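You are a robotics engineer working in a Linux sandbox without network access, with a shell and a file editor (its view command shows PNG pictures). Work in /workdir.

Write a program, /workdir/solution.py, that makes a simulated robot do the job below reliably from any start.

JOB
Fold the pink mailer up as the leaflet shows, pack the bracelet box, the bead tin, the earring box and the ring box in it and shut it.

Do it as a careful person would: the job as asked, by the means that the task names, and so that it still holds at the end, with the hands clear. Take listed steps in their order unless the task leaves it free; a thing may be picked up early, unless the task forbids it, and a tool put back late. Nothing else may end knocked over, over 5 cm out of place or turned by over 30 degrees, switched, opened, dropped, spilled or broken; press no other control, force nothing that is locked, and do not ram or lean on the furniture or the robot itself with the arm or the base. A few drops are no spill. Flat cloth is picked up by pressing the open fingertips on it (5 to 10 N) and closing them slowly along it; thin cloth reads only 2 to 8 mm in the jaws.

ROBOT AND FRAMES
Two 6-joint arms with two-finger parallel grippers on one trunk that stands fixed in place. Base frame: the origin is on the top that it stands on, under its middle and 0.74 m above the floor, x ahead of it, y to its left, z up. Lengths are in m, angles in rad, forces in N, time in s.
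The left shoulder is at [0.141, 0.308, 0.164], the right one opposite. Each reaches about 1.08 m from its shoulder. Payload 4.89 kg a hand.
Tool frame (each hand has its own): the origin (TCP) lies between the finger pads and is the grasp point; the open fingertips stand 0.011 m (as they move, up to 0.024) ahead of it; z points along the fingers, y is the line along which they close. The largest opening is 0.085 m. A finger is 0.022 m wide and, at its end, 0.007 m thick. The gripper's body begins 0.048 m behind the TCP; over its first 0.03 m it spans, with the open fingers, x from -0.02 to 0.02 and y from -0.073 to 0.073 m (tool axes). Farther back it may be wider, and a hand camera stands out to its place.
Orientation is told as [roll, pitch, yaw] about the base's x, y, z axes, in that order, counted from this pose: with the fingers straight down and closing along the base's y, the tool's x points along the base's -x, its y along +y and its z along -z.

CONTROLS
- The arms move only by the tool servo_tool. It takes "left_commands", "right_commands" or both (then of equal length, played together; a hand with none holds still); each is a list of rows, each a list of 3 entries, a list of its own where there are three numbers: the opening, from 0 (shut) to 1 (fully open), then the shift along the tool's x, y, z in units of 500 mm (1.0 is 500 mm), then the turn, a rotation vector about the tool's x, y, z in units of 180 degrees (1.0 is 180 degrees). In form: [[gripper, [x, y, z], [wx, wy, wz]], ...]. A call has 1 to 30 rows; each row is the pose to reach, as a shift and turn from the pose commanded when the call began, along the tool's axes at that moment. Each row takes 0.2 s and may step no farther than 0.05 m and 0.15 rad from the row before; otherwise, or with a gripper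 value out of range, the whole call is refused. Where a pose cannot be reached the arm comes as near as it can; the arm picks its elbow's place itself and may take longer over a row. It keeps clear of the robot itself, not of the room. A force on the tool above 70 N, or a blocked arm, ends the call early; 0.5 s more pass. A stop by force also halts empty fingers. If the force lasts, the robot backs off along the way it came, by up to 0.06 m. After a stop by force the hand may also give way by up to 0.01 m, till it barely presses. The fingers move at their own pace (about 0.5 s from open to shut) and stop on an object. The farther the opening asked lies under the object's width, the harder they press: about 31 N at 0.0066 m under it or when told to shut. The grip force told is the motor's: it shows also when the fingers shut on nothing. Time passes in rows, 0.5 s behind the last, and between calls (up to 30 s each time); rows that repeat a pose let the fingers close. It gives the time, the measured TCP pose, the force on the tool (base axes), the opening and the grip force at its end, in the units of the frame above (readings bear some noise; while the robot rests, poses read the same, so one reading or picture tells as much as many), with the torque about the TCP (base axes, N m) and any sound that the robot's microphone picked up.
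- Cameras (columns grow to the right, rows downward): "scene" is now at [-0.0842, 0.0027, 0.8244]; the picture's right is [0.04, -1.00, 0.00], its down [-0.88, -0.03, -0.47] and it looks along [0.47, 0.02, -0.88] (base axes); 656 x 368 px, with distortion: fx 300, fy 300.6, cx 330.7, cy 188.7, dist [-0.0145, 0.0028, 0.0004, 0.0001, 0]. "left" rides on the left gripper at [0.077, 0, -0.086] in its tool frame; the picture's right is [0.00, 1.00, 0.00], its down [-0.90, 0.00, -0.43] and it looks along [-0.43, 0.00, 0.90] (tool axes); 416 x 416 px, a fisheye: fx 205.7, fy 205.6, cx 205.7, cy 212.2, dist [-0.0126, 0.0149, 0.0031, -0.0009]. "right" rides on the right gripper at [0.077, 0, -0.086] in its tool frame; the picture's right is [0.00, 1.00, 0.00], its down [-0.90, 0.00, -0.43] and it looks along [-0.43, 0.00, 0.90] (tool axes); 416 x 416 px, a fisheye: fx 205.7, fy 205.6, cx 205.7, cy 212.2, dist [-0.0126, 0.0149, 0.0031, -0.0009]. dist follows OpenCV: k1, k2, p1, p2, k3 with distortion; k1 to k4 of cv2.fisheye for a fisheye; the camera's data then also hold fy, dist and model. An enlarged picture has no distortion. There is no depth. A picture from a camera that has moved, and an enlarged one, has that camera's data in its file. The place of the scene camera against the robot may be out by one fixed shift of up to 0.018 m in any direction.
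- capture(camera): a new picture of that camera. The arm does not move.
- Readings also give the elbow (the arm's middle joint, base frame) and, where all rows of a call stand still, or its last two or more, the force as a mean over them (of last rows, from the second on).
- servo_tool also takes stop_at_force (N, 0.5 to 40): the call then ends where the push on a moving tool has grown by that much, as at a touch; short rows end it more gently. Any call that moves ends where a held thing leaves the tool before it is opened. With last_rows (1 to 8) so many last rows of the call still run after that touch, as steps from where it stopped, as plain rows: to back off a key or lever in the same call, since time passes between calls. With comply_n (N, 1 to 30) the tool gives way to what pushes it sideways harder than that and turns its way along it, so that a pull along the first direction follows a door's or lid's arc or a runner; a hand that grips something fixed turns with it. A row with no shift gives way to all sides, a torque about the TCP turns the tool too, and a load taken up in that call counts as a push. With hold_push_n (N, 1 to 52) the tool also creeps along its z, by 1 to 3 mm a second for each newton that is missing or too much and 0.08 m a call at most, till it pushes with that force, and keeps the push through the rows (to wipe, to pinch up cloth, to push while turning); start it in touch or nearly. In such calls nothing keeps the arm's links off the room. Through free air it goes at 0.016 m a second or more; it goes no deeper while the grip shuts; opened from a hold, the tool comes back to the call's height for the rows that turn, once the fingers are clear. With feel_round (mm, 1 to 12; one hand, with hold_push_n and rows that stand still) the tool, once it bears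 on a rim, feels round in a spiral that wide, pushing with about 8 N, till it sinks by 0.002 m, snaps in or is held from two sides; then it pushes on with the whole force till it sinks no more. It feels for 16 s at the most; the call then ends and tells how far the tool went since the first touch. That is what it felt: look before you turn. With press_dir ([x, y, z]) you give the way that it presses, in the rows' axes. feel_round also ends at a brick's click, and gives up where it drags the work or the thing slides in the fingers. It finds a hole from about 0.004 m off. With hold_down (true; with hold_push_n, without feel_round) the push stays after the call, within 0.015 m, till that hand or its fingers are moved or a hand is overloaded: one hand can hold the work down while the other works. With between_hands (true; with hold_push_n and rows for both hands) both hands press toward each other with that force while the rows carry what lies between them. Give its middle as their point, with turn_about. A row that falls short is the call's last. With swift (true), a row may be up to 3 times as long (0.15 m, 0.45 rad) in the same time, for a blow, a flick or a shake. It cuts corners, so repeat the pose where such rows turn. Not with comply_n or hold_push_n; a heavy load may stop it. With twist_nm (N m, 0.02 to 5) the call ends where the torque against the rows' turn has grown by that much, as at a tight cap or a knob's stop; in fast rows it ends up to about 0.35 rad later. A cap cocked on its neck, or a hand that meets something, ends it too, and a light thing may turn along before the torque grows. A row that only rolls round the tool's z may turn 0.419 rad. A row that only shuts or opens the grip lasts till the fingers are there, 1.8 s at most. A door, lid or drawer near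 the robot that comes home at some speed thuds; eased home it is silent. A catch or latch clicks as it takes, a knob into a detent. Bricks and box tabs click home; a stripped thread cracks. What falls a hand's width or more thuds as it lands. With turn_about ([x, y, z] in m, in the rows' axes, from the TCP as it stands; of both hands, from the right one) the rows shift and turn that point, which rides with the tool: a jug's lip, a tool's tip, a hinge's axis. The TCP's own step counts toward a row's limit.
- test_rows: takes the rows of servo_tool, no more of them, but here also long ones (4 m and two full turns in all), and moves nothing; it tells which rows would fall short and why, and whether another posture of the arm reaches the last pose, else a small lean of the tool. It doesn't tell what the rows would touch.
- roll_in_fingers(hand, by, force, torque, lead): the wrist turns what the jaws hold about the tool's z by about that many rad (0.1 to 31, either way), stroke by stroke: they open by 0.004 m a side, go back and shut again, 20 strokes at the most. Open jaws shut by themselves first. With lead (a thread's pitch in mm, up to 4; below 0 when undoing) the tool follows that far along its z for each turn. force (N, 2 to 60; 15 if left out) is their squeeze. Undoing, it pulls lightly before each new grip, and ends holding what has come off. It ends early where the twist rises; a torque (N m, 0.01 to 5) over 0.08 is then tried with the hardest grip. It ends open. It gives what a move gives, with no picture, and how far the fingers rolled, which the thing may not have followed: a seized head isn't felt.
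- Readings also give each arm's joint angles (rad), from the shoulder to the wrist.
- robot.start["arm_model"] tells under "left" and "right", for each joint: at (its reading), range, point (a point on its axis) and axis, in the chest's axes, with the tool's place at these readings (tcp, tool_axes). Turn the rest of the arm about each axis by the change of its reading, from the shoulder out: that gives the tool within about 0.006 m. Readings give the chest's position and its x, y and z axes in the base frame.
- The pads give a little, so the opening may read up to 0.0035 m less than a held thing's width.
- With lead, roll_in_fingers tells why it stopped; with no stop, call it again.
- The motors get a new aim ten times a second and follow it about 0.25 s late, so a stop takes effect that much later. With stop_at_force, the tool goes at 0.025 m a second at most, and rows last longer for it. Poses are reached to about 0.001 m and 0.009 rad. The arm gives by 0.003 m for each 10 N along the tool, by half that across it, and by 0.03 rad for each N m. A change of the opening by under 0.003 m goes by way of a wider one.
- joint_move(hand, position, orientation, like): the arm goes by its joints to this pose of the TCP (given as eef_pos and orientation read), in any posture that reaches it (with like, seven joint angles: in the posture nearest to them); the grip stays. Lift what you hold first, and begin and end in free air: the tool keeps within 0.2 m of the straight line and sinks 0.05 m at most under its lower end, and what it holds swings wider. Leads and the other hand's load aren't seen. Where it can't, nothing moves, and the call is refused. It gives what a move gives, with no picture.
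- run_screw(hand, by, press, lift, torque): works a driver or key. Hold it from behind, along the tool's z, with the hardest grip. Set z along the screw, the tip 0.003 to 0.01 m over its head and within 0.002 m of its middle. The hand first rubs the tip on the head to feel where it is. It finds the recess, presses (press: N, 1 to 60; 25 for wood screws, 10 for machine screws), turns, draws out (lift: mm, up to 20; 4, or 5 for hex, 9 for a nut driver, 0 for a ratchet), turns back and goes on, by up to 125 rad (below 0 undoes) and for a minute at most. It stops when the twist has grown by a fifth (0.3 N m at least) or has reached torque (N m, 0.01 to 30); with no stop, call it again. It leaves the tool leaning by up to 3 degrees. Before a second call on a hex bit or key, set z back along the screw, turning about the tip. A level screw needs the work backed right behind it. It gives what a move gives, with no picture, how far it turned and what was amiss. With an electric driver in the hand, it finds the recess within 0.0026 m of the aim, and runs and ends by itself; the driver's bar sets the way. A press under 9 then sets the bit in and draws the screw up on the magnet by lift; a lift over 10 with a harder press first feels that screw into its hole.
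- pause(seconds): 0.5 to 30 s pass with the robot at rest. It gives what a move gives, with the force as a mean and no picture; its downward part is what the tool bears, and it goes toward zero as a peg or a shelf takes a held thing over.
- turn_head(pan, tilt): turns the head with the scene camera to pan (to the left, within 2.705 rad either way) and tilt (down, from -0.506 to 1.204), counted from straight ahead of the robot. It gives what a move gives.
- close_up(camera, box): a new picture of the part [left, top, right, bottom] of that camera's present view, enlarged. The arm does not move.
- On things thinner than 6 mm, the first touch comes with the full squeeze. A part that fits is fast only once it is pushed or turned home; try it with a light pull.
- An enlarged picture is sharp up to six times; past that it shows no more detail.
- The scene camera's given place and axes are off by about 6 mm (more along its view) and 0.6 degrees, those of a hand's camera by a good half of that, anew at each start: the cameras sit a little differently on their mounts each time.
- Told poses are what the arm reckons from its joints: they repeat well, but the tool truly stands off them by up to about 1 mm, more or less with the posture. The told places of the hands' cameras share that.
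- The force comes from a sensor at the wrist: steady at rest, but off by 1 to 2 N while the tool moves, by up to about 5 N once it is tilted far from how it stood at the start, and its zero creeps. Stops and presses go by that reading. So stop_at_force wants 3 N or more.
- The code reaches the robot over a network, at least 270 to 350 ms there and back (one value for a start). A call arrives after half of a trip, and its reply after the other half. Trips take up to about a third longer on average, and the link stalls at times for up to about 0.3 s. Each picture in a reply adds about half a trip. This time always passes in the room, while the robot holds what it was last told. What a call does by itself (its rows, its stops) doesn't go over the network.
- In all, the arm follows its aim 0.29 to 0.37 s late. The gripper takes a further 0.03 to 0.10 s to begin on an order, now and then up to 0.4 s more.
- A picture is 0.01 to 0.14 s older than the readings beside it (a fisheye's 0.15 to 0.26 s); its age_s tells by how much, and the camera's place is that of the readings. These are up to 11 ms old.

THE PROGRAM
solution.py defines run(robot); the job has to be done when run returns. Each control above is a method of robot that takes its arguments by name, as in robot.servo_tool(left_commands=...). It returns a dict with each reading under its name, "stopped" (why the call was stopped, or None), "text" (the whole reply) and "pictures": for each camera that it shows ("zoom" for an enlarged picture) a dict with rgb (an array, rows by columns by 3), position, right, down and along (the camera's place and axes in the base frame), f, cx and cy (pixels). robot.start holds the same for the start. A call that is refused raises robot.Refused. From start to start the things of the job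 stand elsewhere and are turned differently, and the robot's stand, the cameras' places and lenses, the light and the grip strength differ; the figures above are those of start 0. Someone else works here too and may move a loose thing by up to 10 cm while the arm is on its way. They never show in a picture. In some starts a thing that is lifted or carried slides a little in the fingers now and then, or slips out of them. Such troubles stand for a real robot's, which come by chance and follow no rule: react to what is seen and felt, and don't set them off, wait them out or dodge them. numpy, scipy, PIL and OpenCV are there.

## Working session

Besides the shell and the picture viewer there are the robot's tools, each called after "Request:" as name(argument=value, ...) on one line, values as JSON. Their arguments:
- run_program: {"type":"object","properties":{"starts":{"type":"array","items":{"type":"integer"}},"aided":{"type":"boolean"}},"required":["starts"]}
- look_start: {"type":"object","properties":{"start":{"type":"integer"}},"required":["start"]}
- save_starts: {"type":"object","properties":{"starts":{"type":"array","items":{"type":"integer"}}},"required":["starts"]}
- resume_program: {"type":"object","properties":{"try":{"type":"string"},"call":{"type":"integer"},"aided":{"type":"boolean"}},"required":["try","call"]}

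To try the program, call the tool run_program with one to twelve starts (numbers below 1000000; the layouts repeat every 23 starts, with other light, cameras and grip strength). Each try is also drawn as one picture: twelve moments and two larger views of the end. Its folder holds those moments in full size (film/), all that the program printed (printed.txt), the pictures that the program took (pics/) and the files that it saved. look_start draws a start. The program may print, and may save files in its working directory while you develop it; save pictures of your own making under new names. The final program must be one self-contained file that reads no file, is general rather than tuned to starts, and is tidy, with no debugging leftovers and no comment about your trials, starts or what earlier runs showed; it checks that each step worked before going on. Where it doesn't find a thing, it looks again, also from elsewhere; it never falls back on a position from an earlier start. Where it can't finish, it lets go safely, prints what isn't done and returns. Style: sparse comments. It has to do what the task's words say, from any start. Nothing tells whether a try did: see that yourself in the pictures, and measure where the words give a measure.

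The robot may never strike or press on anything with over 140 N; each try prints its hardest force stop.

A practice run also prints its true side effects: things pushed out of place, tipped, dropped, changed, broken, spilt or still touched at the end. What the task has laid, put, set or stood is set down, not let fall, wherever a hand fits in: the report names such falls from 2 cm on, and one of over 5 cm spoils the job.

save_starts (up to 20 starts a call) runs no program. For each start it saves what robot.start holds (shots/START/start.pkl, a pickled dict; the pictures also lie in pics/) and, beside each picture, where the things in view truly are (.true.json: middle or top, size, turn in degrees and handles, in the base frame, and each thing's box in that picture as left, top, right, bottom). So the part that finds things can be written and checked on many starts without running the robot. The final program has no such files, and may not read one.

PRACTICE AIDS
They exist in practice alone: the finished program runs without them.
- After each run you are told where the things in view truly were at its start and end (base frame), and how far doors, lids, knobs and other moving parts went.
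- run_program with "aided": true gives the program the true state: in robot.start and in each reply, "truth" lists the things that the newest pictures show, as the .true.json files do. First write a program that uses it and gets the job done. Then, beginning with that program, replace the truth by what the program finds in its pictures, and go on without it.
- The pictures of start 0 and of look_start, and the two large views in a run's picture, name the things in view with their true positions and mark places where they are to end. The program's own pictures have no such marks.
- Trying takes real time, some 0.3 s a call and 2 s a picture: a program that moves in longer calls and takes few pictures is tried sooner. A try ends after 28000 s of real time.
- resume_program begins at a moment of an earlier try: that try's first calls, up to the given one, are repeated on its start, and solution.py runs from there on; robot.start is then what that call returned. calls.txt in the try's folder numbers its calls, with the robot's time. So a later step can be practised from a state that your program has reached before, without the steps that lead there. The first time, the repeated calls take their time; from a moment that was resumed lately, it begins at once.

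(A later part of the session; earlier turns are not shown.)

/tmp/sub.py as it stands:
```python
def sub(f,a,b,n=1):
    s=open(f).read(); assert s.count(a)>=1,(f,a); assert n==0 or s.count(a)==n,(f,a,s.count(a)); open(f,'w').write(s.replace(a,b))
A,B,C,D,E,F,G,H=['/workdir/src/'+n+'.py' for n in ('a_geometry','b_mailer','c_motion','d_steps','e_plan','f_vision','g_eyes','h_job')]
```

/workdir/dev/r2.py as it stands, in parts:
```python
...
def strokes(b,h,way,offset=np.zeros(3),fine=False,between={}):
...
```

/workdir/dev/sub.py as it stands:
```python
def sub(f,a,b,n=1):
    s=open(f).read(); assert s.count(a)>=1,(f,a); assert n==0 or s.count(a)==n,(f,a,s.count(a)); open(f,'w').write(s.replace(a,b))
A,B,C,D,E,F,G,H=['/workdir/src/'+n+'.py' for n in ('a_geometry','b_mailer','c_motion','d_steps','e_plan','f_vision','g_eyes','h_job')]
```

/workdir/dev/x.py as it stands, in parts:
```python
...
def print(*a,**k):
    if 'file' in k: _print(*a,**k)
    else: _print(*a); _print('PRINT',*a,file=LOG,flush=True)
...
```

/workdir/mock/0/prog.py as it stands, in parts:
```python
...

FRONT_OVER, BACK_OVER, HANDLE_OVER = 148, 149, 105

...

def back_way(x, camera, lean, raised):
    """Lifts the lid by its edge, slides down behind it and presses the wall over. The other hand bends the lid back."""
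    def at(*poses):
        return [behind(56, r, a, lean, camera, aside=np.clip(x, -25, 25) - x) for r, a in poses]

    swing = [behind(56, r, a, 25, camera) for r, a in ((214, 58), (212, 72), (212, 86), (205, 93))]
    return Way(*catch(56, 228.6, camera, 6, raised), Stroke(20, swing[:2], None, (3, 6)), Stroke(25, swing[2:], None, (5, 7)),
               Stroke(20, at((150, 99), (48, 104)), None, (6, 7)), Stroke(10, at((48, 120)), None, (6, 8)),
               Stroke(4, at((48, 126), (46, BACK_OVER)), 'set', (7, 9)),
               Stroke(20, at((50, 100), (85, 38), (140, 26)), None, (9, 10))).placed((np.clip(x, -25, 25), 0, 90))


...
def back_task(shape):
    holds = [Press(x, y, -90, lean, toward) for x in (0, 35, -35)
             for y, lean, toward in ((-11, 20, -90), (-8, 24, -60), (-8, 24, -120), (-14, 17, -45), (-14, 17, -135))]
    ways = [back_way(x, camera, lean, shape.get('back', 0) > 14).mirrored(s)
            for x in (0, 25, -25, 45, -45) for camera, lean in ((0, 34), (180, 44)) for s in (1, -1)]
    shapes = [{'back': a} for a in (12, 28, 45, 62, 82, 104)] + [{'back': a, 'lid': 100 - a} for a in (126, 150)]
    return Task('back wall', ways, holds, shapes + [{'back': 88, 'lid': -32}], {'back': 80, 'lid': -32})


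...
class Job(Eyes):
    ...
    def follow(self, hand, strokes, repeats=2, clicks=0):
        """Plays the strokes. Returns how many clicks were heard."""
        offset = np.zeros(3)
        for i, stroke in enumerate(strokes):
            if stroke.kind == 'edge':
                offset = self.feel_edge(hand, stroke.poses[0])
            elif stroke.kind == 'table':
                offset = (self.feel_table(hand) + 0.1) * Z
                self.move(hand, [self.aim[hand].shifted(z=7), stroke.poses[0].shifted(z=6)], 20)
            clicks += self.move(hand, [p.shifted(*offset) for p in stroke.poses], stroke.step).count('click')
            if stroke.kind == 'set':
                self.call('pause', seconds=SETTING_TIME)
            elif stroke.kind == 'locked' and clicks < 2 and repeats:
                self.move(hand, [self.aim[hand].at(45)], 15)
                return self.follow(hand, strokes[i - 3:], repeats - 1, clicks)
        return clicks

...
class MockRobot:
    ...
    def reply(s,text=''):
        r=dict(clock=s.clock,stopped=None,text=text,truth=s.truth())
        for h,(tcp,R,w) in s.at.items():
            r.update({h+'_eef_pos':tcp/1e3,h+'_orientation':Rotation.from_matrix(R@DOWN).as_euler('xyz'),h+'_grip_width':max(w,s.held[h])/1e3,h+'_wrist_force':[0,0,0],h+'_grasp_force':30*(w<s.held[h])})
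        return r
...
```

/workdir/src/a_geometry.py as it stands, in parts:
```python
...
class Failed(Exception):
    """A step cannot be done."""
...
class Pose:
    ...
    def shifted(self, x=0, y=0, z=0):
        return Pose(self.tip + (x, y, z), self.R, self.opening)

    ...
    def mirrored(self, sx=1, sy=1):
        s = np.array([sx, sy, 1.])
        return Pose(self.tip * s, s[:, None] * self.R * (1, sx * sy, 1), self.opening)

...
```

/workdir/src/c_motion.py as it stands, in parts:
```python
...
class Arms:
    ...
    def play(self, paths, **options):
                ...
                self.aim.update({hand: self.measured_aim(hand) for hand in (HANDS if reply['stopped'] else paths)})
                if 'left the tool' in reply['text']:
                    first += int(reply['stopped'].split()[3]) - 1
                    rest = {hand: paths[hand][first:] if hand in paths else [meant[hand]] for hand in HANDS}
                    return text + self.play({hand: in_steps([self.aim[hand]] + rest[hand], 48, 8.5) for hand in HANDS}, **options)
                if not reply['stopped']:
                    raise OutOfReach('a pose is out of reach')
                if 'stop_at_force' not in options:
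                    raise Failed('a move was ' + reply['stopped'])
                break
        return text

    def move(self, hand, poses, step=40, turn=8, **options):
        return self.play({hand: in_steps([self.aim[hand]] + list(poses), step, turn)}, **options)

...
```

View /workdir/runs/044_start123/film.png

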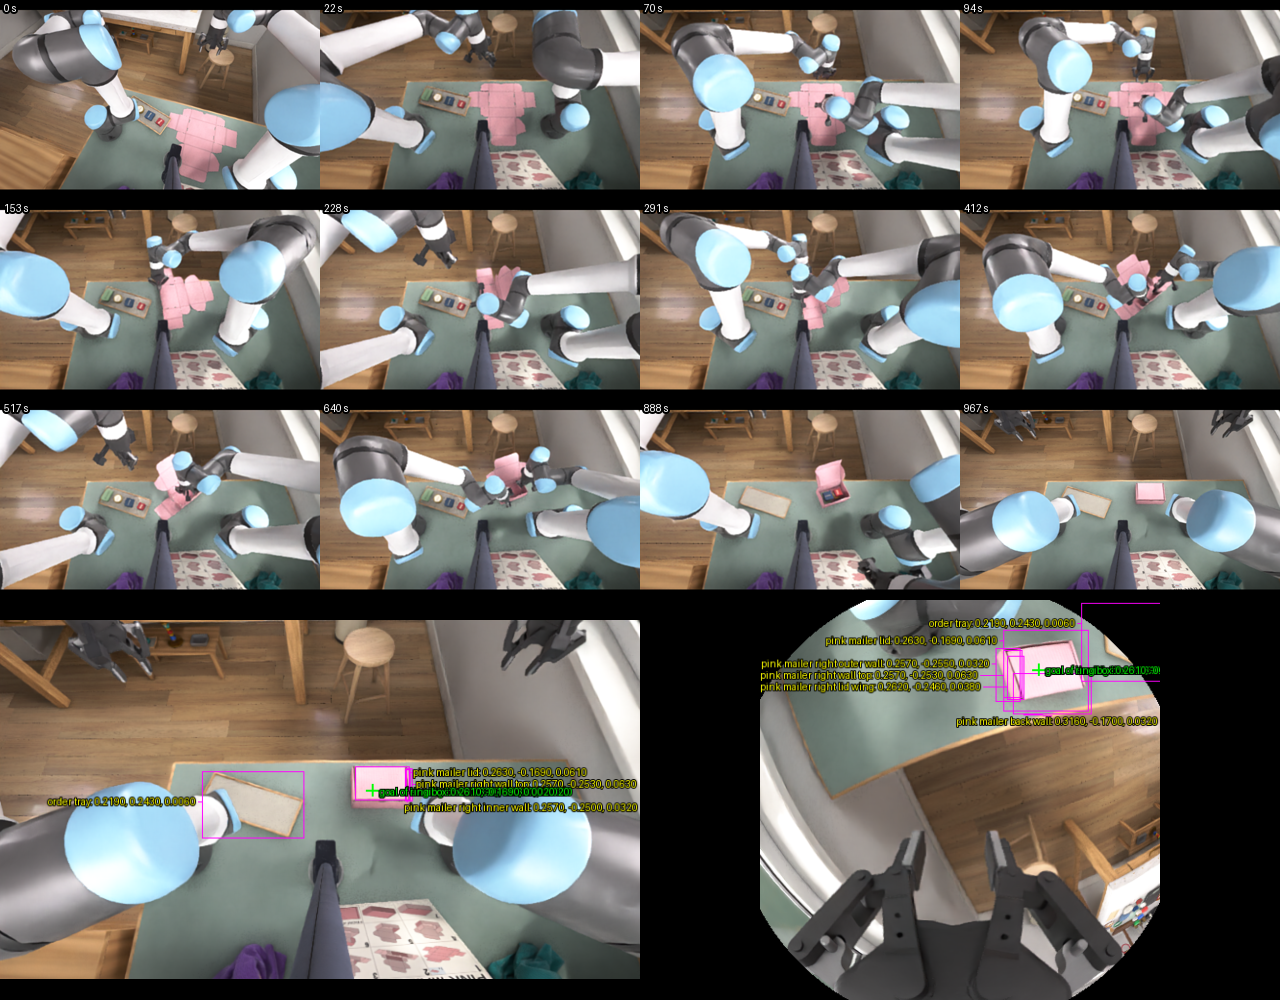

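```bash
cd /workdir; for r in runs/044_start*; do echo $r $(grep -h "follow\|let_go" $r/log.txt | grep -o " [bf]=[0-9]*\| l=-\?[0-9]*\| t=[0-9]*" | tail -14 | tr -d '\n'); done; tail -32 runs/044_start123/log.txt | cut -c1-170 | head -24; ls runs/044_start123/pics | tail -4
```

```text
runs/044_start115 l=-23 t=2 l=-23 l=-50 t=83 l=-30 t=40 l=42 l=45 t=43 l=68 t=112 l=91 t=89
runs/044_start120 b=5 l=8 b=35 l=14 b=63 l=12 b=86 l=10 b=105 l=0 b=119 l=-21 b=142 l=-61
runs/044_start121 t=1 l=-25 l=-24 t=84 l=-50 t=41 l=-31 l=41 t=44 l=45 t=113 l=66 t=89 l=91
runs/044_start123 l=-23 l=-25 l=-49 t=95 b=84 t=47 l=-30 l=50 l=48 t=52 l=75 t=97 l=96 t=83
runs/044_start124 f=85 f=78 l=-25 l=-24 t=83 l=-49 t=41 l=-32 l=42 t=50 t=110 l=67 t=89 l=91
runs/044_start126 f=90 l=-25 l=-24 t=94 l=-51 t=46 b=88 l=-33 l=46 t=49 t=108 l=72 t=86 l=94
runs/044_start128 l=-22 t= l=-22 t=84 l=-50 t=41 l=-29 l=42 t=51 t=114 l=67 t=89 l=91 f=89
runs/044_start131 f=88 l=-23 t=2 l=-22 l=-49 t=83 l=-29 t=41 l=42 t=48 l=68 t=110 l=90 t=89
runs/044_start132 b=70 l=-26 l=-24 t=83 l=-50 t=41 l=-32 l=42 t=43 l=45 t=110 l=68 t=89 l=91
runs/044_start133 t=2 l=-22 l=-23 l=-52 t=94 b=89 l=-31 t=46 l=46 t=50 l=70 t=106 l=93 t=86
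runs/044_start134 f=88 l=-25 l=-22 l=-24 l=-57 t=94 t=46 l=-32 l=43 t=50 l=68 t=109 l=90 t=89
runs/044_start136 f=88 f=88 l=-25 l=-24 t=85 l=-51 t=42 l=-32 l=42 t=51 t=112 l=67 t=89 l=90
  396 t901/2932/78 grip [1 1 1 -0]  | r[-44.4 -55.5  29.4] F[ 1.4  0.3 -0.4] w2
    TRUTH moved bracelet box [ 241. -146.   12.] -> [ 255. -124.   12.] 177.0 0
    TRUTH moved bead tin [ 264. -215.   20.] -> [ 254. -197.   13.] -116.0 0
    TRUTH moved earring box [ 243. -156.   34.] -> [ 254. -134.   33.] -91.0 0
    TRUTH moved ring box [ 264. -218.   34.] -> [ 253. -200.   35.] 180.0 0
  397 t903/2939/78 carry [-19 7 1 -20]  | r[-80.2 -30.3  29.3] F[ 0.6 -0.   2.5] w2
  398 t904/2943/78 let_go [0 1 1 -0]  | r[-44.9 -55.5  28.7] F[0.7 0.8 0.5] w30
  399 t906/2945/78 let_go [0 1 1 -0]  | r[-70.8 -56.1  94.2] F[ 0.1  1.1 -0.6] w30
LOCATE 401 t906/2960/78 place [ 253.7 -167.1  269.7] error [-0.1  0.3 -0.7] views [('s', 400), ('r', 401)] met [354. 320.] missed [ 0. 46.] doubt [0.5 0.4 0.4] | wrong  |
CHOOSE 401 t906/2960/78 lid room 17 ('right', 0, 1, 'Rest')
  402 t912/2966/78 travel [-0 0 1 -1]  | r[-32.9 -28.4 359.8] F[0.3 0.1 0.3] w30
  403 t915/2970/78 travel [-0 0 1 -1]  | l[-116.8   -7.4  115.8] F[0.9 0.3 0.3] w50
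  404 t919/2973/78 travel [-0 0 1 -1]  | r[ -1.  200.  165.4] F[-1.   0.3  2.1] w40
CONFIRM 406 t919/2994/79 place [ 254.3 -167.1  269.5] error [-0.1 -0.3 -0.5] views [('s', 400), ('r', 401), ('l', 405), ('r', 406)] met [354. 327. 381. 289.] missed [ 1. 
  407 t921/2996/79 hold_down [-0 -0 1 -0]  | l[-96.8  -7.4  66.8] F[ 1.2 -0.5  0.3] w50
  408 t923/2999/79 hold_down [-0 -0 1 -0]  | l[-93.5  -7.2  60.1] F[ 0.1 -0.6  2.9] w50
  410 t927/3010/79 follow [1 1 1 -0] lfe=91 | r[ -0.4 164.7 104.9] F[-1.   0.4  2.1] w40
  411 t931/3023/79 follow [1 1 1 -0] l=50 | r[ -0.2  17.9 131.8] F[0.3 2.  0.6] w40
  412 t934/3034/79 follow [1 1 1 -0] l=48 t=52 | r[  0.4 -29.  139.3] F[0.7 0.5 1. ] w45
  414 t940/3054/79 follow [2 4 1 -0] l=75 t=97 | l[-92.3  -6.2  59.7] F[ 2.1  0.  13.8] w51 r[  0.1 -26.5  77.9] F[1.2 3.3 0.9] w44
    > stopped in row 10 (left hand): the held thing left the tool; the commanded pose is now the measured one
  414 t940/3054/79 follow [2 4 1 -0]  | l[-92.3  -6.2  59.7] F[ 2.1  0.  13.8] w51 r[  0.1 -26.5  77.9] F[1.2 3.3 0.9] w44
  415 t942/3061/79 follow [2 4 1 -0] l=96 t=83 | r[ -0.1 -44.7  61.5] F[0.5 0.2 1.5] w43
  417 t954/3086/79 follow [2 4 1 -0]  | r[  0.6 -45.7 138.4] F[0.8 0.6 0.1] w43
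469_left.json
469_left.png
470_right.json
470_right.png
```

```bash
cd /workdir; cp dev/sub.py /tmp/sub.py; grep -n "class Failed" -A14 src/a_geometry.py; cat src/b_mailer.py; cat src/e_plan.py
```

```text
20:class Failed(Exception):
21-    """A step cannot be done."""
22-
23-
24-class OutOfReach(Failed):
25-    """The robot keeps an arm from a pose."""
26-
27-
28-class Moved(Failed):
29-    """Something is no longer where it was seen."""
30-
31-
32-def sin(a):
33-    return np.sin(np.radians(a))
34-


# The mailer, in its own frame: x to its right, y toward the lid.

CARD = 1.7


def rectangle(x0, x1, y0, y1):
    return [(x0, y0), (x1, y0), (x1, y1), (x0, y1)]


def level(outline, z):
    return np.column_stack([outline, np.full(len(outline), z)])


def dense(outline, spacing=5):
    outline = np.array(outline, float)
    return np.vstack([line(a, b, spacing)[:-1] for a, b in zip(outline, np.roll(outline, -1, 0))])


def cut_blank():
    """name: (parent, outline, a point of the crease, its direction), parents first."""
    ear = [(83.5, 57.4), (131, 57.6), (135, 62), (135, 100), (110, 114), (83.5, 116.5)]
    wing = [(78, 120), (88, 122), (97, 127), (108, 136), (120, 149), (131, 167), (131, 204.5), (78, 223)]
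    tuck = [(-73, 227.6), (73, 227.6), (73, 268), (68, 279), (57, 284.6), (-57, 284.6), (-68, 279), (-73, 268)]
    notch = [(10.5 * cos(a), 10.5 * sin(a) - 117.7) for a in range(0, 181, 30)]
    front = [(-83.5, -56), (83.5, -56), (83.5, -117.7)] + notch + [(-83.5, -117.7)]
    panels = {'base': (None, rectangle(-85.8, 85.8, -56, 56), (0, 0), X),
              'front': ('base', front, (0, -56), -X),
              'back': ('base', rectangle(-83.5, 83.5, 56, 118), (0, 56), X),
              'lid': ('back', rectangle(-78, 78, 118, 227.6), (0, 118), X),
              'tuck': ('lid', tuck, (0, 227.6), X)}
    for s in (1, -1):
        for name, parent, outline, x in (
                ('front ear', 'front', [(x, -y) for x, y in ear], 83.5), ('back ear', 'back', ear, 83.5),
                ('wing', 'lid', wing, 78), ('outer', 'base', rectangle(85.8, 147.8, -56.6, 56.6), 85.8),
                ('top', ('outer', s), rectangle(147.8, 152.8, -54.5, 54.5), 147.8),
                ('inner', ('top', s), [(152.8, -54.5), (213.7, -52), (213.7, 52), (152.8, 54.5)], 152.8)):
            panels[name, s] = (parent, [(s * x, y) for x, y in outline], (s * x, 0), -s * Y)
    return panels


PANELS = cut_blank()


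def panel_frames(angles):
    frames = {None: (np.eye(3), Z * 0.9)}
    for name, (parent, _, point, axis) in PANELS.items():
        R, t = frames[parent]
        turn = cv2.Rodrigues(np.radians(angles.get(name, 0)) * axis)[0]
        point = np.append(point, 0)
        frames[name] = (R @ turn, t + R @ (point - turn @ point))
    return frames


def outlines(angles):
    frames = panel_frames(angles)
    return {name: np.array(PANELS[name][1]) @ frames[name][0][:, :2].T + frames[name][1] for name in PANELS}


def filled(outline, spacing=14):
    outline = np.array(outline, np.float32)
    inner = grid(*map(np.arange, outline.min(0), outline.max(0), (spacing, spacing)))
    return np.vstack([dense(outline, spacing)] + [p for p in inner if cv2.pointPolygonTest(outline, tuple(map(float, p)), True) > 4])


PANEL_POINTS = {name: filled(panel[1]) for name, panel in PANELS.items()}


def surface(angles):
    frames = panel_frames(angles)
    return np.vstack([points @ frames[name][0][:, :2].T + frames[name][1] for name, points in PANEL_POINTS.items()])


# Where the mailer has to lie for a piece of work, and how it gets there.

FIXED_BALLS = np.vstack([POST_BALLS[:18], *PEDESTAL.values(), grid((25, 60, 95), (408, -408), (12, 44))])
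FIXED_RADII = np.concatenate([POST_RADII[:3] + 9, POST_RADII[3:18] + 3, PEDESTAL_RADII, PEDESTAL_RADII, 12 * [80]])
PARKS = {hand: [Pose((radius, 0, 360), tool(160)).placed((*ARM_BASE[:2], turn)).mirrored(1, s) for turn, radius in (
    (0, 330), (0, 480), (25, 500), (-35, 330), (-25, 480), (-70, 280), (-110, 280), (-138, 300), (-138, 400),
    (60, 330), (135, 330), (160, 360))]
    for hand, s in zip(HANDS, (-1, 1))}
ASIDE, REGRIP, LIFTED = 5, 400, 115
BERTHS = RADII + np.where(np.arange(len(RADII)) < LINKS, 10, 3)


def spread(points, places):
    return (rz(places[:, 2])[:, None] @ points[..., None])[..., 0] + (places * (1, 1, 0))[:, None]


def rim(shapes):
    points = np.vstack([dense(outline, 30) for shape in shapes for outline in outlines(shape).values()])
    outward = np.argsort(-np.hypot(points[:, 0], points[:, 1]))
    return points[outward[np.unique(np.round(points[outward] / 22 + (0, 0, 0.35)), axis=0, return_index=True)[1]]]


def thinned(poses):
    kept = poses[:1]
    for pose in poses[1:-1]:
        if max(np.linalg.norm(pose.tip - kept[-1].tip), np.abs(pose.R - kept[-1].R).max() * 350) > 30:
            kept.append(pose)
    return kept + poses[1:][-1:]


def past_shoulders(points):
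    """For each row of points, the room that they leave to the shoulders as these turn."""
    out = np.hypot(points[..., 0] - ARM_BASE[0], np.abs(points[..., 1]) + ARM_BASE[1])
    return np.hypot(np.maximum(out - 158, 0), points[..., 2] - ARM_BASE[2]).min(-1) - 72


class Planner:
    def __init__(self, clutter, table, things):
        """clutter: points on what stands on the table. table: its sides, as rows of (nx, ny, offset) with n inward."""
        self.clutter, self.table, self.things = clutter, table, things
        self.handicap = collections.Counter()
        self.update()

    def update(self):
        self.points = np.vstack([self.clutter] + [thing.points() for thing in self.things if thing.at is not None])
        self.cloud = Cloud(self.points)

    def inside_table(self, points):
        return (points[..., :2] @ self.table[:, :2].T - self.table[:, 2]).min((-1, -2))

    def card_room(self, shapes, places, sliding=False, play=0):
        points = rim(shapes)
        points = points[sliding | (points[:, 2] > 8) | (np.abs(points[:, :2]).max(1) < 60)]
        berth = 8 + sin(play) * np.hypot(points[:, 0], points[:, 1])
        room = self.inside_table(spread(np.array(rectangle(-70, 70, -56, 56)) @ np.eye(3)[:2], places))
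        raised = points[:, 2] > 8
        for part in np.array_split(np.arange(len(places)), len(places) // 400 + 1):
            part = part[room[part] > -20]
            P = spread(points, places[part])
            room[part] = np.minimum(room[part], self.cloud.room(P, berth))
            if raised.any():
                gap = gaps(P[:, raised], np.zeros(raised.sum()), FIXED_BALLS, FIXED_RADII)
                room[part] = np.minimum(room[part], np.maximum(3 * gap, gap - 6))
        return room

    def arm_room(self, hand, poses, places, card):
        """For each place, the arm's least room at these poses, its joint angles and its balls."""
        R = rz(places[:, 2])[:, None] @ np.array([p.R for p in poses])
        q = inverse(hand, spread(np.array([p.tcp for p in poses]), places).reshape(-1, 3), R.reshape(-1, 3, 3))
        B = balls(hand, q, np.tile([p.opening for p in poses], len(places)))
        room = np.fmin(own_room(hand, q, B), self.cloud.room(B[:, INBOARD:], BERTHS[INBOARD:]))
        q, B = q.reshape(len(places), -1, 6), B.reshape(len(places), len(poses), -1, 3)
        room = room.reshape(len(places), -1).min(1)
        ok = room > -20
        local = (B[ok, :, :LINKS] - (places[ok] * (1, 1, 0))[:, None, None]) @ rz(places[ok, 2])[:, None]
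        room[ok] = np.minimum(room[ok], card.room(local, RADII[:LINKS]).min(1) - 6)
        return room, q, B

    def rate_packing(self, thing, shape, places):
        """For each place, the best room for fetching and putting, and the (hand, pick, pitch) that gives it."""
        card = Cloud(rim([shape]))
        others = Cloud(np.vstack([t.points() for t in self.things if t is not thing and t.at is not None]
                                   + [self.clutter[self.clutter[:, 2] > thing.at[3] + thing.grip - 2]]))
        limit = np.minimum(self.card_room([shape], places), 25)
        best, choice = np.full(len(places), -20.), [None] * len(places)
        for hand, pitch in ((hand, pitch) for pitch in (8, 0, 20, 32) for hand in HANDS):
            put = thing.put(pitch)
            room = np.minimum(limit, self.arm_room(hand, [put, put.at(LIFTED)], places, card)[0]) - self.handicap[thing.name, hand, pitch]
            for pick in thing.picks(pitch):
                q = joints(hand, [pick, pick.at(LIFTED)])
                B = balls(hand, q, pick.opening)
                fetch = min(own_room(hand, q, B).min(), others.room(B[0, OUTBOARD:], RADII[OUTBOARD:]) + 12,
                            self.cloud.room(B[:, INBOARD:LINKS], BERTHS[INBOARD:LINKS]).min())
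                i = np.flatnonzero(np.minimum(room, fetch) > best + 2)
                local = (B - (places[i] * (1, 1, 0))[:, None, None]) @ rz(places[i, 2])[:, None]
                both = np.minimum(np.minimum(room[i], fetch), card.room(local).min(1) - 8)
                for k in np.flatnonzero(both > best[i] + 2):
                    best[i[k]], choice[i[k]] = both[k], (hand, pick, pitch)
        return best, choice

    def rate(self, task, shape, places, hands=HANDS):
        """For each place, the best room for the task and the (hand, way, hold) that gives it."""
        if isinstance(task, Packing):
            return self.rate_packing(task.thing, shape, places)
        shapes = [shape] + [{**shape, **s} for s in task.shapes]
        card = functools.cache(lambda *during: Cloud(rim(shapes[slice(*during)])))
        limit = np.minimum(self.card_room(shapes, places), 25)
        best, choice = np.full(len(places), -20.), [None] * len(places)
        for hand in hands:
            todo = np.flatnonzero(limit > best)
            if not len(todo):
                break
            holding = [self.arm_room(OTHER[hand], hold.poses, places[todo], card(0, None)) for hold in task.holds]
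            cap = np.minimum(limit[todo], np.max([h[0] for h in holding], 0))
            for w, way in enumerate(task.ways):
                room, B = cap.copy(), []
                if way.strokes[1].kind == 'edge':
                    room = np.minimum(room, self.inside_table(spread(way.poses[0].tip[None], places[todo])) + 30)
                i = np.flatnonzero(room > best[todo] + 2)
                roll = np.zeros((len(i), 0))
                ends = [Stroke(0, [way.poses[k]], None, way.strokes[k].during) for k in (0, -1)]
                for stroke in ends + sorted(way.strokes, key=lambda s: len(s.poses)):
                    if len(i):
                        found = self.arm_room(hand, thinned(stroke.poses), places[todo[i]], card(*stroke.during))
                        room[i] = np.minimum(room[i], found[0])
                        roll = np.column_stack([roll, found[1][..., 5]])
                        keep = (room[i] > best[todo[i]] + 2) & (np.ptp(roll, axis=1) < 200)
                        i, roll, B = i[keep], roll[keep], [b[keep] for b in B + [found[2]]]
                for h, (hold, (held, _, H)) in enumerate(zip(task.holds, holding)) if len(i) else ():
                    both = np.minimum(room[i], held[i])
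                    for n, part in enumerate(B):
                        k = np.flatnonzero(both > best[todo[i]] + 2)
                        both[k] = np.minimum(both[k], room_between(part[k], H[i[k], :2 if n < 2 else 1]).min(1))
                    both -= self.handicap[task.name, hand, 'way', w] + self.handicap[task.name, hand, 'hold', h]
                    for k in np.flatnonzero(both > best[todo[i]] + 2):
                        best[todo[i[k]]], choice[todo[i[k]]] = both[k], (hand, way, hold)
        return best, choice

    def tried(self, task, choice):
        """A second try at the task is to be made in another way, if one has about as much room."""
        if isinstance(task, Packing):
            self.handicap[task.name, choice[0], choice[2]] += 8
        else:
            self.handicap[task.name, choice[0], 'way', task.ways.index(choice[1])] += 5
            self.handicap[task.name, choice[0], 'hold', task.holds.index(choice[2])] += 5

    def carries(self, shape, place):
        """Places that the mailer can be slid to: the places, their costs, and a function that gives the legs of the way."""
        size = np.array([29, 29, 45])
        index = grid(*map(np.arange, size))
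        places = place + (index - size // 2) * (20, 20, 10)
        home = len(places) // 2
        room = np.full(len(places), -999.)
        near = (np.hypot(*(places - place)[:, :2].T) < 285) & (np.hypot(places[:, 0], places[:, 1]) > 100) & (places[:, 0] > -20)
        room[near] = self.card_room([shape], places[near], True, 1.7)
        room[home] = max(room[home], -20)
        free = np.flatnonzero(room >= np.minimum(3, room[home] - 4 + 3 * np.abs(index - size // 2).max(1)))
        places, room, start, n = places[free], room[free], np.searchsorted(free, home), len(free)
        a, b = cKDTree(index[free]).query_pairs(1.01, np.inf, output_type='ndarray').T
        length = np.linalg.norm((places[a] - places[b]) * (1, 1, 2), axis=1)
        holders, card, edges = [(hand, grip) for hand in HANDS for grip in GRIPS], Cloud(rim([shape])), []
        for k, (hand, grip) in enumerate(holders, 1):
            pose = grip.pose.opened(34)
            arm, q, _ = self.arm_room(hand, [pose], places, card)
            tight = np.minimum(arm, np.maximum(room, 0) + 3)
            ok = (np.minimum(arm[a], arm[b]) >= 1) & (np.abs(q[a, 0, 5] - q[b, 0, 5]) < 90)
            weight = length * (1 + 2 * np.clip(1 - np.minimum(tight[a], tight[b]) / 20, 0, 1))
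            edges.append((weight[ok], a[ok] + k * n, b[ok] + k * n))
            ends = np.flatnonzero(arm >= 1)
            ends = ends[self.arm_room(hand, [pose.back(70)], places[ends], card)[0] >= 1]
            edges.append((np.full(len(ends), REGRIP / 2), ends, ends + k * n))
        weight, a, b = map(np.concatenate, zip(*edges))
        cost, before = sparse.csgraph.dijkstra(sparse.coo_matrix((weight, (a, b)), 2 * [n * (len(holders) + 1)]), False, start, True)

        def legs(i):
            nodes = [i]
            while nodes[0] != start:
                nodes.insert(0, before[nodes[0]])
            return [(*holders[k - 1], places[np.array(list(run)) % n]) for k, run in itertools.groupby(nodes, lambda j: j // n) if k]

        cost[start] = np.inf
        return places, cost[:n], legs

    def new_place(self, steps, shape, place):
        """The legs of a carry to a near place that suits the first task and as many of the next ones as it can.
        None if no place is better than the present one."""
        first = steps[0][0]
        places, cost, legs = self.carries(shape, place)
        order = np.argsort(cost)[:np.isfinite(cost).sum()]
        good, room = order[:0], np.full(len(places), 25.)
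        for part in np.array_split(order, len(order) // 400 + 1):
            room[part] = self.rate(first, shape, places[part])[0]
            good = np.append(good, part[room[part] > -18])
            if (room[good] > 8).sum() > 150 or (room[good] > 6).any() and cost[part[-1]] > cost[order[0]] + 600:
                break
        if not len(good):
            return None
        good = good[room[good] > min(room[good].max() - 6, -4)]
        count, left, later = np.zeros(len(places)), good, dict(shape)
        for step in steps:
            suits = np.array([self.rate(task, later, places[left])[0] > 5 for task in step])
            count[left] += suits.sum(0)
            left = left[suits.all(0)]
            if not len(left):
                break
            for task in step:
                later.update(task.after)
        shoulders = np.clip(past_shoulders(spread(rim([shape, {**shape, **first.after}]), places[good])), -15, 0)
        best = good[np.argmax(25 * np.minimum(room[good], 14) + 90 * count[good] - 0.5 * cost[good] + 10 * shoulders)]
        *way, (hand, grip, path) = legs(best)
        if room[best] < 12:
            near = places[best] + grid(*3 * [(0, -1, 1, -2, 2)]) * (6, 6, 2.5)
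            holding = self.arm_room(hand, [grip.pose.opened(34)], near, Cloud(rim([shape])))[0]
            sliding = np.minimum(holding, self.card_room([shape], near, True))
            rooms = np.where(sliding >= min(1, sliding[0]), np.minimum(self.rate(first, shape, near)[0], 14), -99)
            path[-1], room[best] = near[np.argmax(rooms)], rooms.max()
        return way + [(hand, grip, path)] if room[best] > self.rate(first, shape, place[None])[0][0] + 2 or room[best] > 2 else None

    def shove(self, task, shape, place):
        """The most room that a sideways push of the flat mailer gives the task, and the (hand, way, goal) of it if one is needed."""
        steps = np.arange(-81, 82, 3)
        places = np.array([(*to_base((-by, 0, 0), place)[:2], place[2]) for by in steps])
        lying, home = self.card_room([{}], places, True), len(steps) // 2
        room = np.minimum(self.rate(task, shape, places)[0], np.where(lying > min(0, lying[home] - 3), 25, -20))
        card = Cloud(rim([{}]))
        for i in np.argsort(0.02 * np.abs(steps) - np.minimum(room, 12)):
            if room[i] < room[home] + 4:
                break
            ways = [shove_way(camera, lean, abs(steps[i])).mirrored(np.sign(steps[i])) for camera in (90, -90) for lean in (20, 35)]
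            rooms = {(hand, way): self.arm_room(hand, way.poses, place[None], card)[0][0] for hand in HANDS for way in ways}
            if max(rooms.values()) > -5:
                return room[i], (*max(rooms, key=rooms.get), places[i])
        return room[home], None
```

```bash
cd /workdir; for r in runs/044_start* runs/042_start*; do echo $r $(grep "CHOOSE.*back wall" $r/log.txt | tail -1 | sed 's/.*room//') $(grep -A14 "hold_down" $r/log.txt | grep " b=1[345][0-9]" | head -1| sed 's/.*follow//' | cut -c1-110); done
```

```text
runs/044_start115 16 ('right', 0, 0, 'Press') [-1 4 1 -1] b=147 rbe=-19 lbe=-19 l=-55 | r[-0. 18.8 27.5] F[-0.2 12.9 7.6] w52
runs/044_start120 7 ('left', 1, 14, 'Press')
runs/044_start121 12 ('right', 12, 6, 'Press')
runs/044_start123 15 ('right', 5, 5, 'Press')
runs/044_start124 10 ('right', 0, 8, 'Press')
runs/044_start126 10 ('right', 4, 8, 'Press')
runs/044_start128 3 ('right', 6, 11, 'Press')
runs/044_start131 16 ('right', 5, 5, 'Press') [-1 0 1 0] rbe=-16 b=146 lbe=-16 l=-55 | r[-26.3 16.8 28.6] F[ 1.9 10.7 1.7] w52
runs/044_start132 10 ('right', 4, 8, 'Press')
runs/044_start133 16 ('right', 5, 8, 'Press')
runs/044_start134 13 ('left', 5, 8, 'Press')
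runs/044_start136 3 ('right', 4, 14, 'Press')
runs/042_start29 15 ('right', 8, 8, 'Press')
runs/042_start34
runs/042_start36 5 ('right', 6, 13, 'Press')
runs/042_start38 2 ('right', 0, 6, 'Press')
runs/042_start43 10 ('left', 5, 14, 'Press')
runs/042_start44 9 ('left', 5, 14, 'Press')
runs/042_start53 5 ('right', 6, 13, 'Press')
runs/042_start55 4 ('right', 6, 1, 'Press')
runs/042_start63 12 ('right', 6, 12, 'Press')
runs/042_start70 14 ('right', 5, 8, 'Press')
runs/042_start72 15 ('right', 7, 8, 'Press')
runs/042_start79 10 ('right', 0, 8, 'Press')
```

```bash
cd /workdir; for r in runs/044_start* runs/042_start*; do echo $(basename $r) $(grep "CHOOSE.*back wall" $r/log.txt | tail -1 | sed 's/.*room//; s/, .Press.//') $(grep " follow " $r/log.txt | grep " b=1[345][0-9]" | head -1| sed 's/.*follow//' | cut -c1-110) $(grep " follow " $r/log.txt | grep -A1 " b=1[345][0-9]" | sed -n 2p| grep -o " b=[0-9]*") $(grep -A4 " follow .* b=1[345][0-9]" $r/log.txt | grep let_go | head -1 | grep -o " b=[0-9]*"); done
```

```text
044_start115 16 ('right', 0, 0) [-1 4 1 -1] b=147 rbe=-19 lbe=-19 l=-55 | r[-0. 18.8 27.5] F[-0.2 12.9 7.6] w52 b=80
044_start120 7 ('left', 1, 14) [3 -3 1 -0] lbe=-10 b=142 l=-61 rbe=-10 | l[ 0.4 19.4 29.6] F[-0.6 -0.7 5. ] w51
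044_start121 12 ('right', 12, 6) [2 1 1 1] t=-1 l=-57 rbe=-16 b=146 | r[43. 15.3 29.6] F[0.4 9.4 4.8] w52 b=79
044_start123 15 ('right', 5, 5) [-1 1 1 0] rbe=-18 b=147 lbe=-18 l=-55 | r[-23.9 17.6 27.7] F[-0.4 12.3 5.9] w52 b=80
044_start124 10 ('right', 0, 8) [-0 1 1 0] rbe=-17 l=-65 b=146 lbe=-17 | r[-1.3 17.5 27.8] F[ 0.1 11.1 5.4] w52 b=79
044_start126 10 ('right', 4, 8) [0 1 1 0] t=-1 l=-66 b=147 rbe=-18 | r[25.2 16.2 28.7] F[-1.5 11.7 4.6] w52 b=79
044_start128 3 ('right', 6, 11) [2 -2 1 -1] l=-53 rbe=-8 b=142 lbe=-8 | r[24.5 14.2 33.4] F[-3. 8.2 3.5] w52 b=135 b=76
044_start131 16 ('right', 5, 5) [-1 0 1 0] rbe=-16 b=146 lbe=-16 l=-55 | r[-26.3 16.8 28.6] F[ 1.9 10.7 1.7] w52 b=79
044_start132 10 ('right', 4, 8) [1 1 1 0] t=0 l=-65 lbe=-17 b=146 rbe=-17 | r[22.9 16. 28.7] F[-0.7 10.7 4.6] w52 b=79
044_start133 16 ('right', 5, 8) [-1 -3 1 1] b=142 l=-61 lbe=-11 rbe=-11 | r[-24.9 18.3 29.9] F[ 0.2 -0.7 3.1] w51
044_start134 13 ('left', 5, 8) [-0 0 1 1] rbe=-15 b=146 lbe=-15 l=-65 | l[-25. 16.7 28.6] F[-0.1 9.8 4.5] w52 b=78
044_start136 3 ('right', 4, 14) [2 -1 1 -0] rbe=-14 b=145 lbe=-14 l=-64 | r[24.5 16.8 27.9] F[1.2 7.1 1.8] w51 b=78
042_start29 15 ('right', 8, 8) [-1 -1 1 1] l=-62 rbe=-12 b=143 lbe=-12 | r[-26.8 17.9 30.5] F[-0.9 1.6 2.6] w52
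042_start34
042_start36 5 ('right', 6, 13) [0 -3 1 -1] l=-60 b=142 lbe=-8 rbe=-8 | r[25.1 13.5 33.9] F[ 1.4 13.5 2.9] w54 b=76
042_start38 2 ('right', 0, 6) [0 1 1 0] l=-56 rbe=-16 b=146 lbe=-16 | r[-1.1 17.1 29.1] F[0.9 7.6 4. ] w52 b=79
042_start43 10 ('left', 5, 14) [2 0 1 0] rbe=-16 t=0 l=-66 b=146 lbe=-16 | l[-24. 16.4 28.2] F[-0.4 10.9 4.6] w52 b=78
042_start44 9 ('left', 5, 14) [1 -2 1 -0] rbe=-17 t=0 l=-66 b=146 lbe=-17 | l[-24.4 15.2 28.4] F[0.7 9.6 6. ] w52 b=78
042_start53 5 ('right', 6, 13) [1 -2 1 -1] l=-60 b=142 rbe=-7 lbe=-7 | r[23.6 14.2 33.7] F[ 0.1 15. 3.6] w52 b=76
042_start55 4 ('right', 6, 1) [-0 -0 1 -0] b=146 l=-57 rbe=-16 lbe=-16 | r[25.4 13.7 31.9] F[-1.3 12.9 3.9] w52 b=144 b=78
042_start63 12 ('right', 6, 12) [3 -5 1 -3] b=140 l=-49 lbe=-4 rbe=-4 | r[23.9 13.2 34.4] F[0.3 8.3 3. ] w52 b=75
042_start70 14 ('right', 5, 8) [-0 1 1 0] l=-65 b=146 lbe=-16 rbe=-16 | r[-26.9 15.9 28.9] F[0. 7.2 2.5] w52 b=78
042_start72 15 ('right', 7, 8) [-2 -3 1 2] l=-61 b=143 rbe=-9 lbe=-9 | r[-24.6 12.8 32.7] F[ 1.3 10.2 3.7] w52 b=76
042_start79 10 ('right', 0, 8) [-1 2 1 -0] b=146 l=-65 rbe=-17 lbe=-17 | r[-0.5 18.1 28.4] F[-2.2 10.4 2.3] w52 b=79
```

```bash
cd /workdir; cat > /tmp/e1.py <<'EOF'
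from sub import *
sub(D, "FRONT_OVER, BACK_OVER, HANDLE_OVER = 148, 149, 105", "FRONT_OVER, HANDLE_OVER = 148, 105")
sub(D, "def back_way(x, camera, lean, raised):", "def back_way(x, camera, lean, over, raised):")
sub(D, "(46, BACK_OVER)", "(46, over)")
sub(D, """    ways = [back_way(x, camera, lean, shape.get('back', 0) > 14).mirrored(s)
            for x in (0, 25, -25, 45, -45) for camera, lean in ((0, 34), (180, 44)) for s in (1, -1)]""",
"""    ways = [back_way(x, *a, shape.get('back', 0) > 14).mirrored(s)
            for x in (0, 25, -25, 45, -45) for a in ((0, 34, 145), (180, 44, 147)) for s in (1, -1)]""")
sub(H, """        \"\"\"Plays the strokes. Returns how many clicks were heard.\"\"\"""", """        \"\"\"Plays the strokes. Returns how many clicks were heard. A crease is set where its stroke ends or is stopped.\"\"\"""")
sub(H, """            clicks += self.move(hand, [p.shifted(*offset) for p in stroke.poses], stroke.step).count('click')
""", """            with contextlib.suppress(Stopped if stroke.kind == 'set' else ()):
                clicks += self.move(hand, [p.shifted(*offset) for p in stroke.poses], stroke.step).count('click')
""")
sub(C, "raise Failed('a move was ' + reply['stopped'])", "raise Stopped('a move was ' + reply['stopped'])")
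sub(A, '''class Moved(Failed):''', '''class Stopped(Failed):
    """A move has met something."""


class Moved(Failed):''')
EOF
python3 /tmp/e1.py; python3 -c "
import contextlib
class S(Exception): pass
try:
    with contextlib.suppress(()): raise S
except S: print('raised ok')
with contextlib.suppress(S): raise S
print('ok')
import sys; print(sys.version)"; cat src/a_geometry.py; cat dev/mocks.sh
```

```text
raised ok
ok
3.13.15 (main, Aug  5 2026, 12:25:43) [GCC 15.3.0]
"""Folds the pink mailer, packs the four things in it and shuts it. Lengths are in mm, angles in degrees."""
import collections
import contextlib
import functools
import itertools

import cv2
import numpy as np
from scipy import ndimage, sparse
from scipy.spatial import ConvexHull, cKDTree
from scipy.spatial.transform import Rotation

HANDS = ('left', 'right')
OTHER = {'left': 'right', 'right': 'left'}
X, Y, Z = np.eye(3)
DOWN = np.diag([-1., 1., -1.])
FLIP_Y = np.array([1., -1., 1.])


class Failed(Exception):
    """A step cannot be done."""


class OutOfReach(Failed):
    """The robot keeps an arm from a pose."""


class Stopped(Failed):
    """A move has met something."""


class Moved(Failed):
    """Something is no longer where it was seen."""


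def sin(a):
    return np.sin(np.radians(a))


def cos(a):
    return np.cos(np.radians(a))


def atan2(y, x):
    return np.degrees(np.arctan2(y, x))


def wrap(a, period=360):
    return (a + period / 2) % period - period / 2


def about(axis, a):
    """Rotations by the angles a about the x, y or z axis."""
    i, j = (axis + 1) % 3, (axis + 2) % 3
    R = np.zeros(np.shape(a) + (3, 3))
    R[..., axis, axis] = 1
    R[..., i, i] = R[..., j, j] = cos(a)
    R[..., j, i] = sin(a)
    R[..., i, j] = -sin(a)
    return R


def rx(a):
    return about(0, a)


def ry(a):
    return about(1, a)


def rz(a):
    return about(2, a)


def rotvec(R):
    return cv2.Rodrigues(np.ascontiguousarray(R))[0].ravel()


def tool(camera, lean=0, toward=0):
    """Fingers down, the camera toward one azimuth and the wrist leaning toward another."""
    return rz(toward) @ ry(lean) @ rz(camera - toward + 180) @ DOWN


def tip_ahead(opening):
    return np.sqrt(57.15 ** 2 - (opening / 2 - 6) ** 2) - 32.83


class Pose:
    """A hand's fingertips, axes and opening."""

    def __init__(self, tip, R, opening=0):
        self.tip, self.R, self.opening = np.asarray(tip, float), R, opening

    @property
    def tcp(self):
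        return self.tip - tip_ahead(self.opening) * self.R[:, 2]

    def shifted(self, x=0, y=0, z=0):
        return Pose(self.tip + (x, y, z), self.R, self.opening)

    def at(self, z):
        return self.shifted(z=z - self.tip[2])

    def back(self, by):
        return self.shifted(*(-by * self.R[:, 2]))

    def opened(self, opening):
        return Pose(self.tip, self.R, opening)

    def mirrored(self, sx=1, sy=1):
        s = np.array([sx, sy, 1.])
        return Pose(self.tip * s, s[:, None] * self.R * (1, sx * sy, 1), self.opening)

    def placed(self, place):
        """From the frame that lies at place (x, y, yaw) to the frame around it."""
        R = rz(place[2])
        return Pose(R @ self.tip + (place[0], place[1], 0), R @ self.R, self.opening)

    def turned(self, R, point):
        return Pose(point + R @ (self.tip - point), R @ self.R, self.opening)

    def seen_from(self, place):
        return self.shifted(-place[0], -place[1]).placed((0, 0, -place[2]))

    def toward(self, other, u):
        turn = cv2.Rodrigues(u * rotvec(self.R.T @ other.R))[0]
        return Pose(self.tip + u * (other.tip - self.tip), self.R @ turn,
                    self.opening + u * (other.opening - self.opening))


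def to_base(points, place):
    return np.asarray(points, float) @ rz(place[2]).T + (place[0], place[1], 0)


def to_local(points, place):
    return (np.asarray(points, float) - (place[0], place[1], 0)) @ rz(place[2])


def line(a, b, spacing):
    a, b = np.asarray(a, float), np.asarray(b, float)
    return np.linspace(a, b, int(np.ceil(np.linalg.norm(b - a) / spacing)) + 1)


def in_steps(poses, step, turn=8):
    """The poses after the first, with more between them."""
    out = []
    for a, b in zip(poses, poses[1:]):
        angle = np.degrees(np.linalg.norm(rotvec(a.R.T @ b.R)))
        way = max(np.linalg.norm(b.tip - a.tip), np.linalg.norm(b.tcp - a.tcp) * min(1, step / 40))
        n = int(np.ceil(max(way / step, angle / turn, abs(b.opening - a.opening) / min(30, 1.5 * step), 0.5) - 1e-6))
        out += [a.toward(b, i / n) for i in range(1, n + 1)]
    return out


# The arms. The left one mirrors the right.

ARM_BASE = np.array([60., -420., 164.])
TOOL_ZERO = np.array([[-1., 0, 0], [0, 0, 1], [0, 1, 0]])
JOINT_MIN = np.array([-170, -95, 2, -66, 15, -175])
JOINT_MAX = np.array([170, 112, 164, 273, 165, 175])


def links(hand, q):
    """Points along the arm and the axes of its links, for rows of joint angles."""
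    R1 = rz(q[:, 0])
    upper, lower = (R1 @ ry(q[:, 1]))[..., 2], (R1 @ ry(q[:, 1] + q[:, 2]))[..., 2]
    R4 = R1 @ ry(q[:, 1] + q[:, 2] - q[:, 3])
    R = R4 @ rx(-q[:, 4]) @ ry(q[:, 5]) @ TOOL_ZERO
    side, cross = R1[..., 1], R4[..., 0]
    shoulder = ARM_BASE + 138 * side
    elbow = ARM_BASE + 7 * side + 425 * upper
    forearm = elbow + 392 * lower
    wrist = forearm + 127 * side + 100 * cross
    parts = [shoulder, elbow, forearm, wrist, side, upper, lower, cross]
    if hand == 'left':
        return [p * FLIP_Y for p in parts] + [FLIP_Y[:, None] * R * FLIP_Y]
    return parts + [R]


def forward(hand, q, opening):
    parts = links(hand, q)
    return [Pose(wrist + (242 + tip_ahead(w)) * R[:, 2], R, w)
            for wrist, R, w in zip(parts[3], parts[-1], np.broadcast_to(opening, len(q)))]


def inverse(hand, tcp, R):
    """Rows of joint angles with the elbow up; nan where a pose is out of reach."""
    if hand == 'left':
        tcp, R = tcp * FLIP_Y, FLIP_Y[:, None] * R * FLIP_Y
    w = tcp - 242 * R[..., 2] - ARM_BASE
    with np.errstate(invalid='ignore'):
        out = np.sqrt(w[:, 0] ** 2 + w[:, 1] ** 2 - 134 ** 2)
        q1 = wrap(atan2(w[:, 1], w[:, 0]) - atan2(134, out))
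        R = rz(-q1) @ R
        q5 = np.degrees(np.arccos(np.clip(R[:, 1, 2], -1, 1)))
        pitch = atan2(-R[:, 0, 2], -R[:, 2, 2])
        a, b = out - 100 * cos(pitch), w[:, 2] + 100 * sin(pitch)
        q3 = np.degrees(np.arccos((a * a + b * b - 425 ** 2 - 392 ** 2) / (2 * 425 * 392)))
    q2 = atan2(a, b) - atan2(392 * sin(q3), 425 + 392 * cos(q3))
    E = rx(q5) @ ry(-pitch) @ R @ TOOL_ZERO.T
    return np.stack([q1, q2, q3, q2 + q3 - pitch, q5, atan2(E[:, 0, 2], E[:, 0, 0])], -1)


def joints(hand, poses):
    return inverse(hand, np.array([p.tcp for p in poses]), np.array([p.R for p in poses]))


# Balls that fill an arm: (place along the link, radius).
SHOULDER = [(-60, 62), (-20, 62), (20, 62)]
UPPER_ARM = [(s, 52) for s in range(70, 400, 50)]
ELBOW = [(20, 57), (80, 57), (140, 57)]
FOREARM = [(s, 41) for s in range(60, 380, 40)]
WRIST_1 = [(s, 42) for s in (-20, 15, 50, 85, 120)]
WRIST_2 = [(-122, 42), (-78, 42), (-38, 42)]
BARREL = [(s, 41) for s in (-20, 10, 45, 80, 110, 135)]
MOUNTS = [((-38, 0, -96), 22), ((80, 0, -96), 22), ((52, 0, -110), 12), ((0, 20, -65), 22), ((0, -20, -65), 22)]
FINGER = [(4, 8, 11), (5, 24, 12), (16, 46, 17)]
ARM_BALLS = SHOULDER + UPPER_ARM + ELBOW + FOREARM + WRIST_1 + WRIST_2 + BARREL
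RADII = np.array([b[-1] for b in ARM_BALLS + MOUNTS] + 2 * [18] + 2 * [f[-1] for f in FINGER], float)
INBOARD = len(SHOULDER + UPPER_ARM)
OUTBOARD = len(SHOULDER + UPPER_ARM + ELBOW + FOREARM + WRIST_1)
LINKS = len(ARM_BALLS) - len(BARREL)
GRIPPER = len(ARM_BALLS) - 3
FINGERS = len(RADII) - 2 * len(FINGER)


def balls(hand, q, opening):
    shoulder, elbow, forearm, wrist, side, upper, lower, cross, R = links(hand, q)
    w = np.broadcast_to(opening, len(q))[:, None]
    along, across = R[..., 2], R[..., 1]
    tcp = wrist + 242 * along
    out = [start + s * way for group, start, way in (
        (SHOULDER, shoulder, side), (UPPER_ARM, shoulder, upper), (ELBOW, elbow, side), (FOREARM, elbow, lower),
        (WRIST_1, forearm, side), (WRIST_2, wrist, cross), (BARREL, wrist, along)) for s, _ in group]
    out += [tcp + R @ np.array(p, float) for p, _ in MOUNTS]
    out += [tcp + s * (45 + 0.15 * w) * across - 55 * along for s in (1, -1)]
    out += [tcp + s * (w / 2 + y) * across + (tip_ahead(w) - z) * along for s in (1, -1) for y, z, _ in FINGER]
    return np.stack(out, 1)


def gaps(a, radii_a, b, radii_b):
    """For each row, the least gap between two sets of balls."""
    a, b = np.float32(a), np.float32(b)
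    square = (a * a).sum(-1)[..., :, None] + (b * b).sum(-1)[..., None, :] - 2 * a @ np.swapaxes(b, -1, -2)
    return (np.sqrt(np.abs(square)) - np.float32(radii_a[:, None] + radii_b)).min((-1, -2))


class Cloud:
    """Points to keep clear of. A grid tells which of them is the nearest."""

    def __init__(self, points, cell=12):
        self.points, self.cell, self.low = points, cell, points.min(0) - 90
        owner = np.full(np.int_((points.max(0) + 90 - self.low) / cell), -1, np.int32)
        owner[tuple(np.int_((points - self.low) / cell).T)] = np.arange(len(points))
        self.nearest = owner[tuple(ndimage.distance_transform_edt(owner < 0, return_distances=False, return_indices=True))]

    def room(self, B, radii=RADII):
        """For each row of balls, the least gap to the points."""
        cells = np.nan_to_num((B - self.low) / self.cell).astype(int)
        away = B - self.points[self.nearest.ravel()[np.ravel_multi_index(np.moveaxis(cells, -1, 0), self.nearest.shape, 'clip')]]
        return (np.sqrt(np.einsum('...i,...i', away, away)) - radii).min(-1)


def grid(*ranges):
    return np.stack(np.meshgrid(*ranges, indexing='ij'), -1).reshape(-1, len(ranges))


POST = [(line((0, 0, 10), (0, 0, 40), 15), 47), (line((-50, 0, 80), (50, 0, 80), 20), 28),
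        (line((20, 0, 100), (-130, 0, 800), 25), 26), (line((-100, 0, 820), (-84, 0, 824), 20), 55)]
POST_BALLS = np.vstack([p for p, _ in POST])
POST_RADII = np.concatenate([np.full(len(p), r, float) for p, r in POST])
ROUND = (rz(np.arange(120) * 137.5) @ ry(np.degrees(np.arccos(np.linspace(-1, 1, 120)))))[..., 2]
POST_SKIN = Cloud((POST_BALLS[:, None] + POST_RADII[:, None, None] * ROUND).reshape(-1, 3), 6)
PEDESTAL = {hand: line((60, y, 20), (60, y, 184), 45) for hand, y in zip(HANDS, (420, -420))}
PEDESTAL_RADII = np.array([75., 62, 62, 62, 62])
WORKSPACE = np.array([[-400, -820], [750, 820]])
cd /workdir; echo "$@" | tr ' ' '\n' | xargs -P${P:-1} -I{} dev/py dev/mock.py - {} 2>&1 | grep -E 'clock|Error' | sort -n | tr '\n' ';'; echo; dev/py dev/sum.py $(for l in "$@"; do echo mock/$l; done)
```

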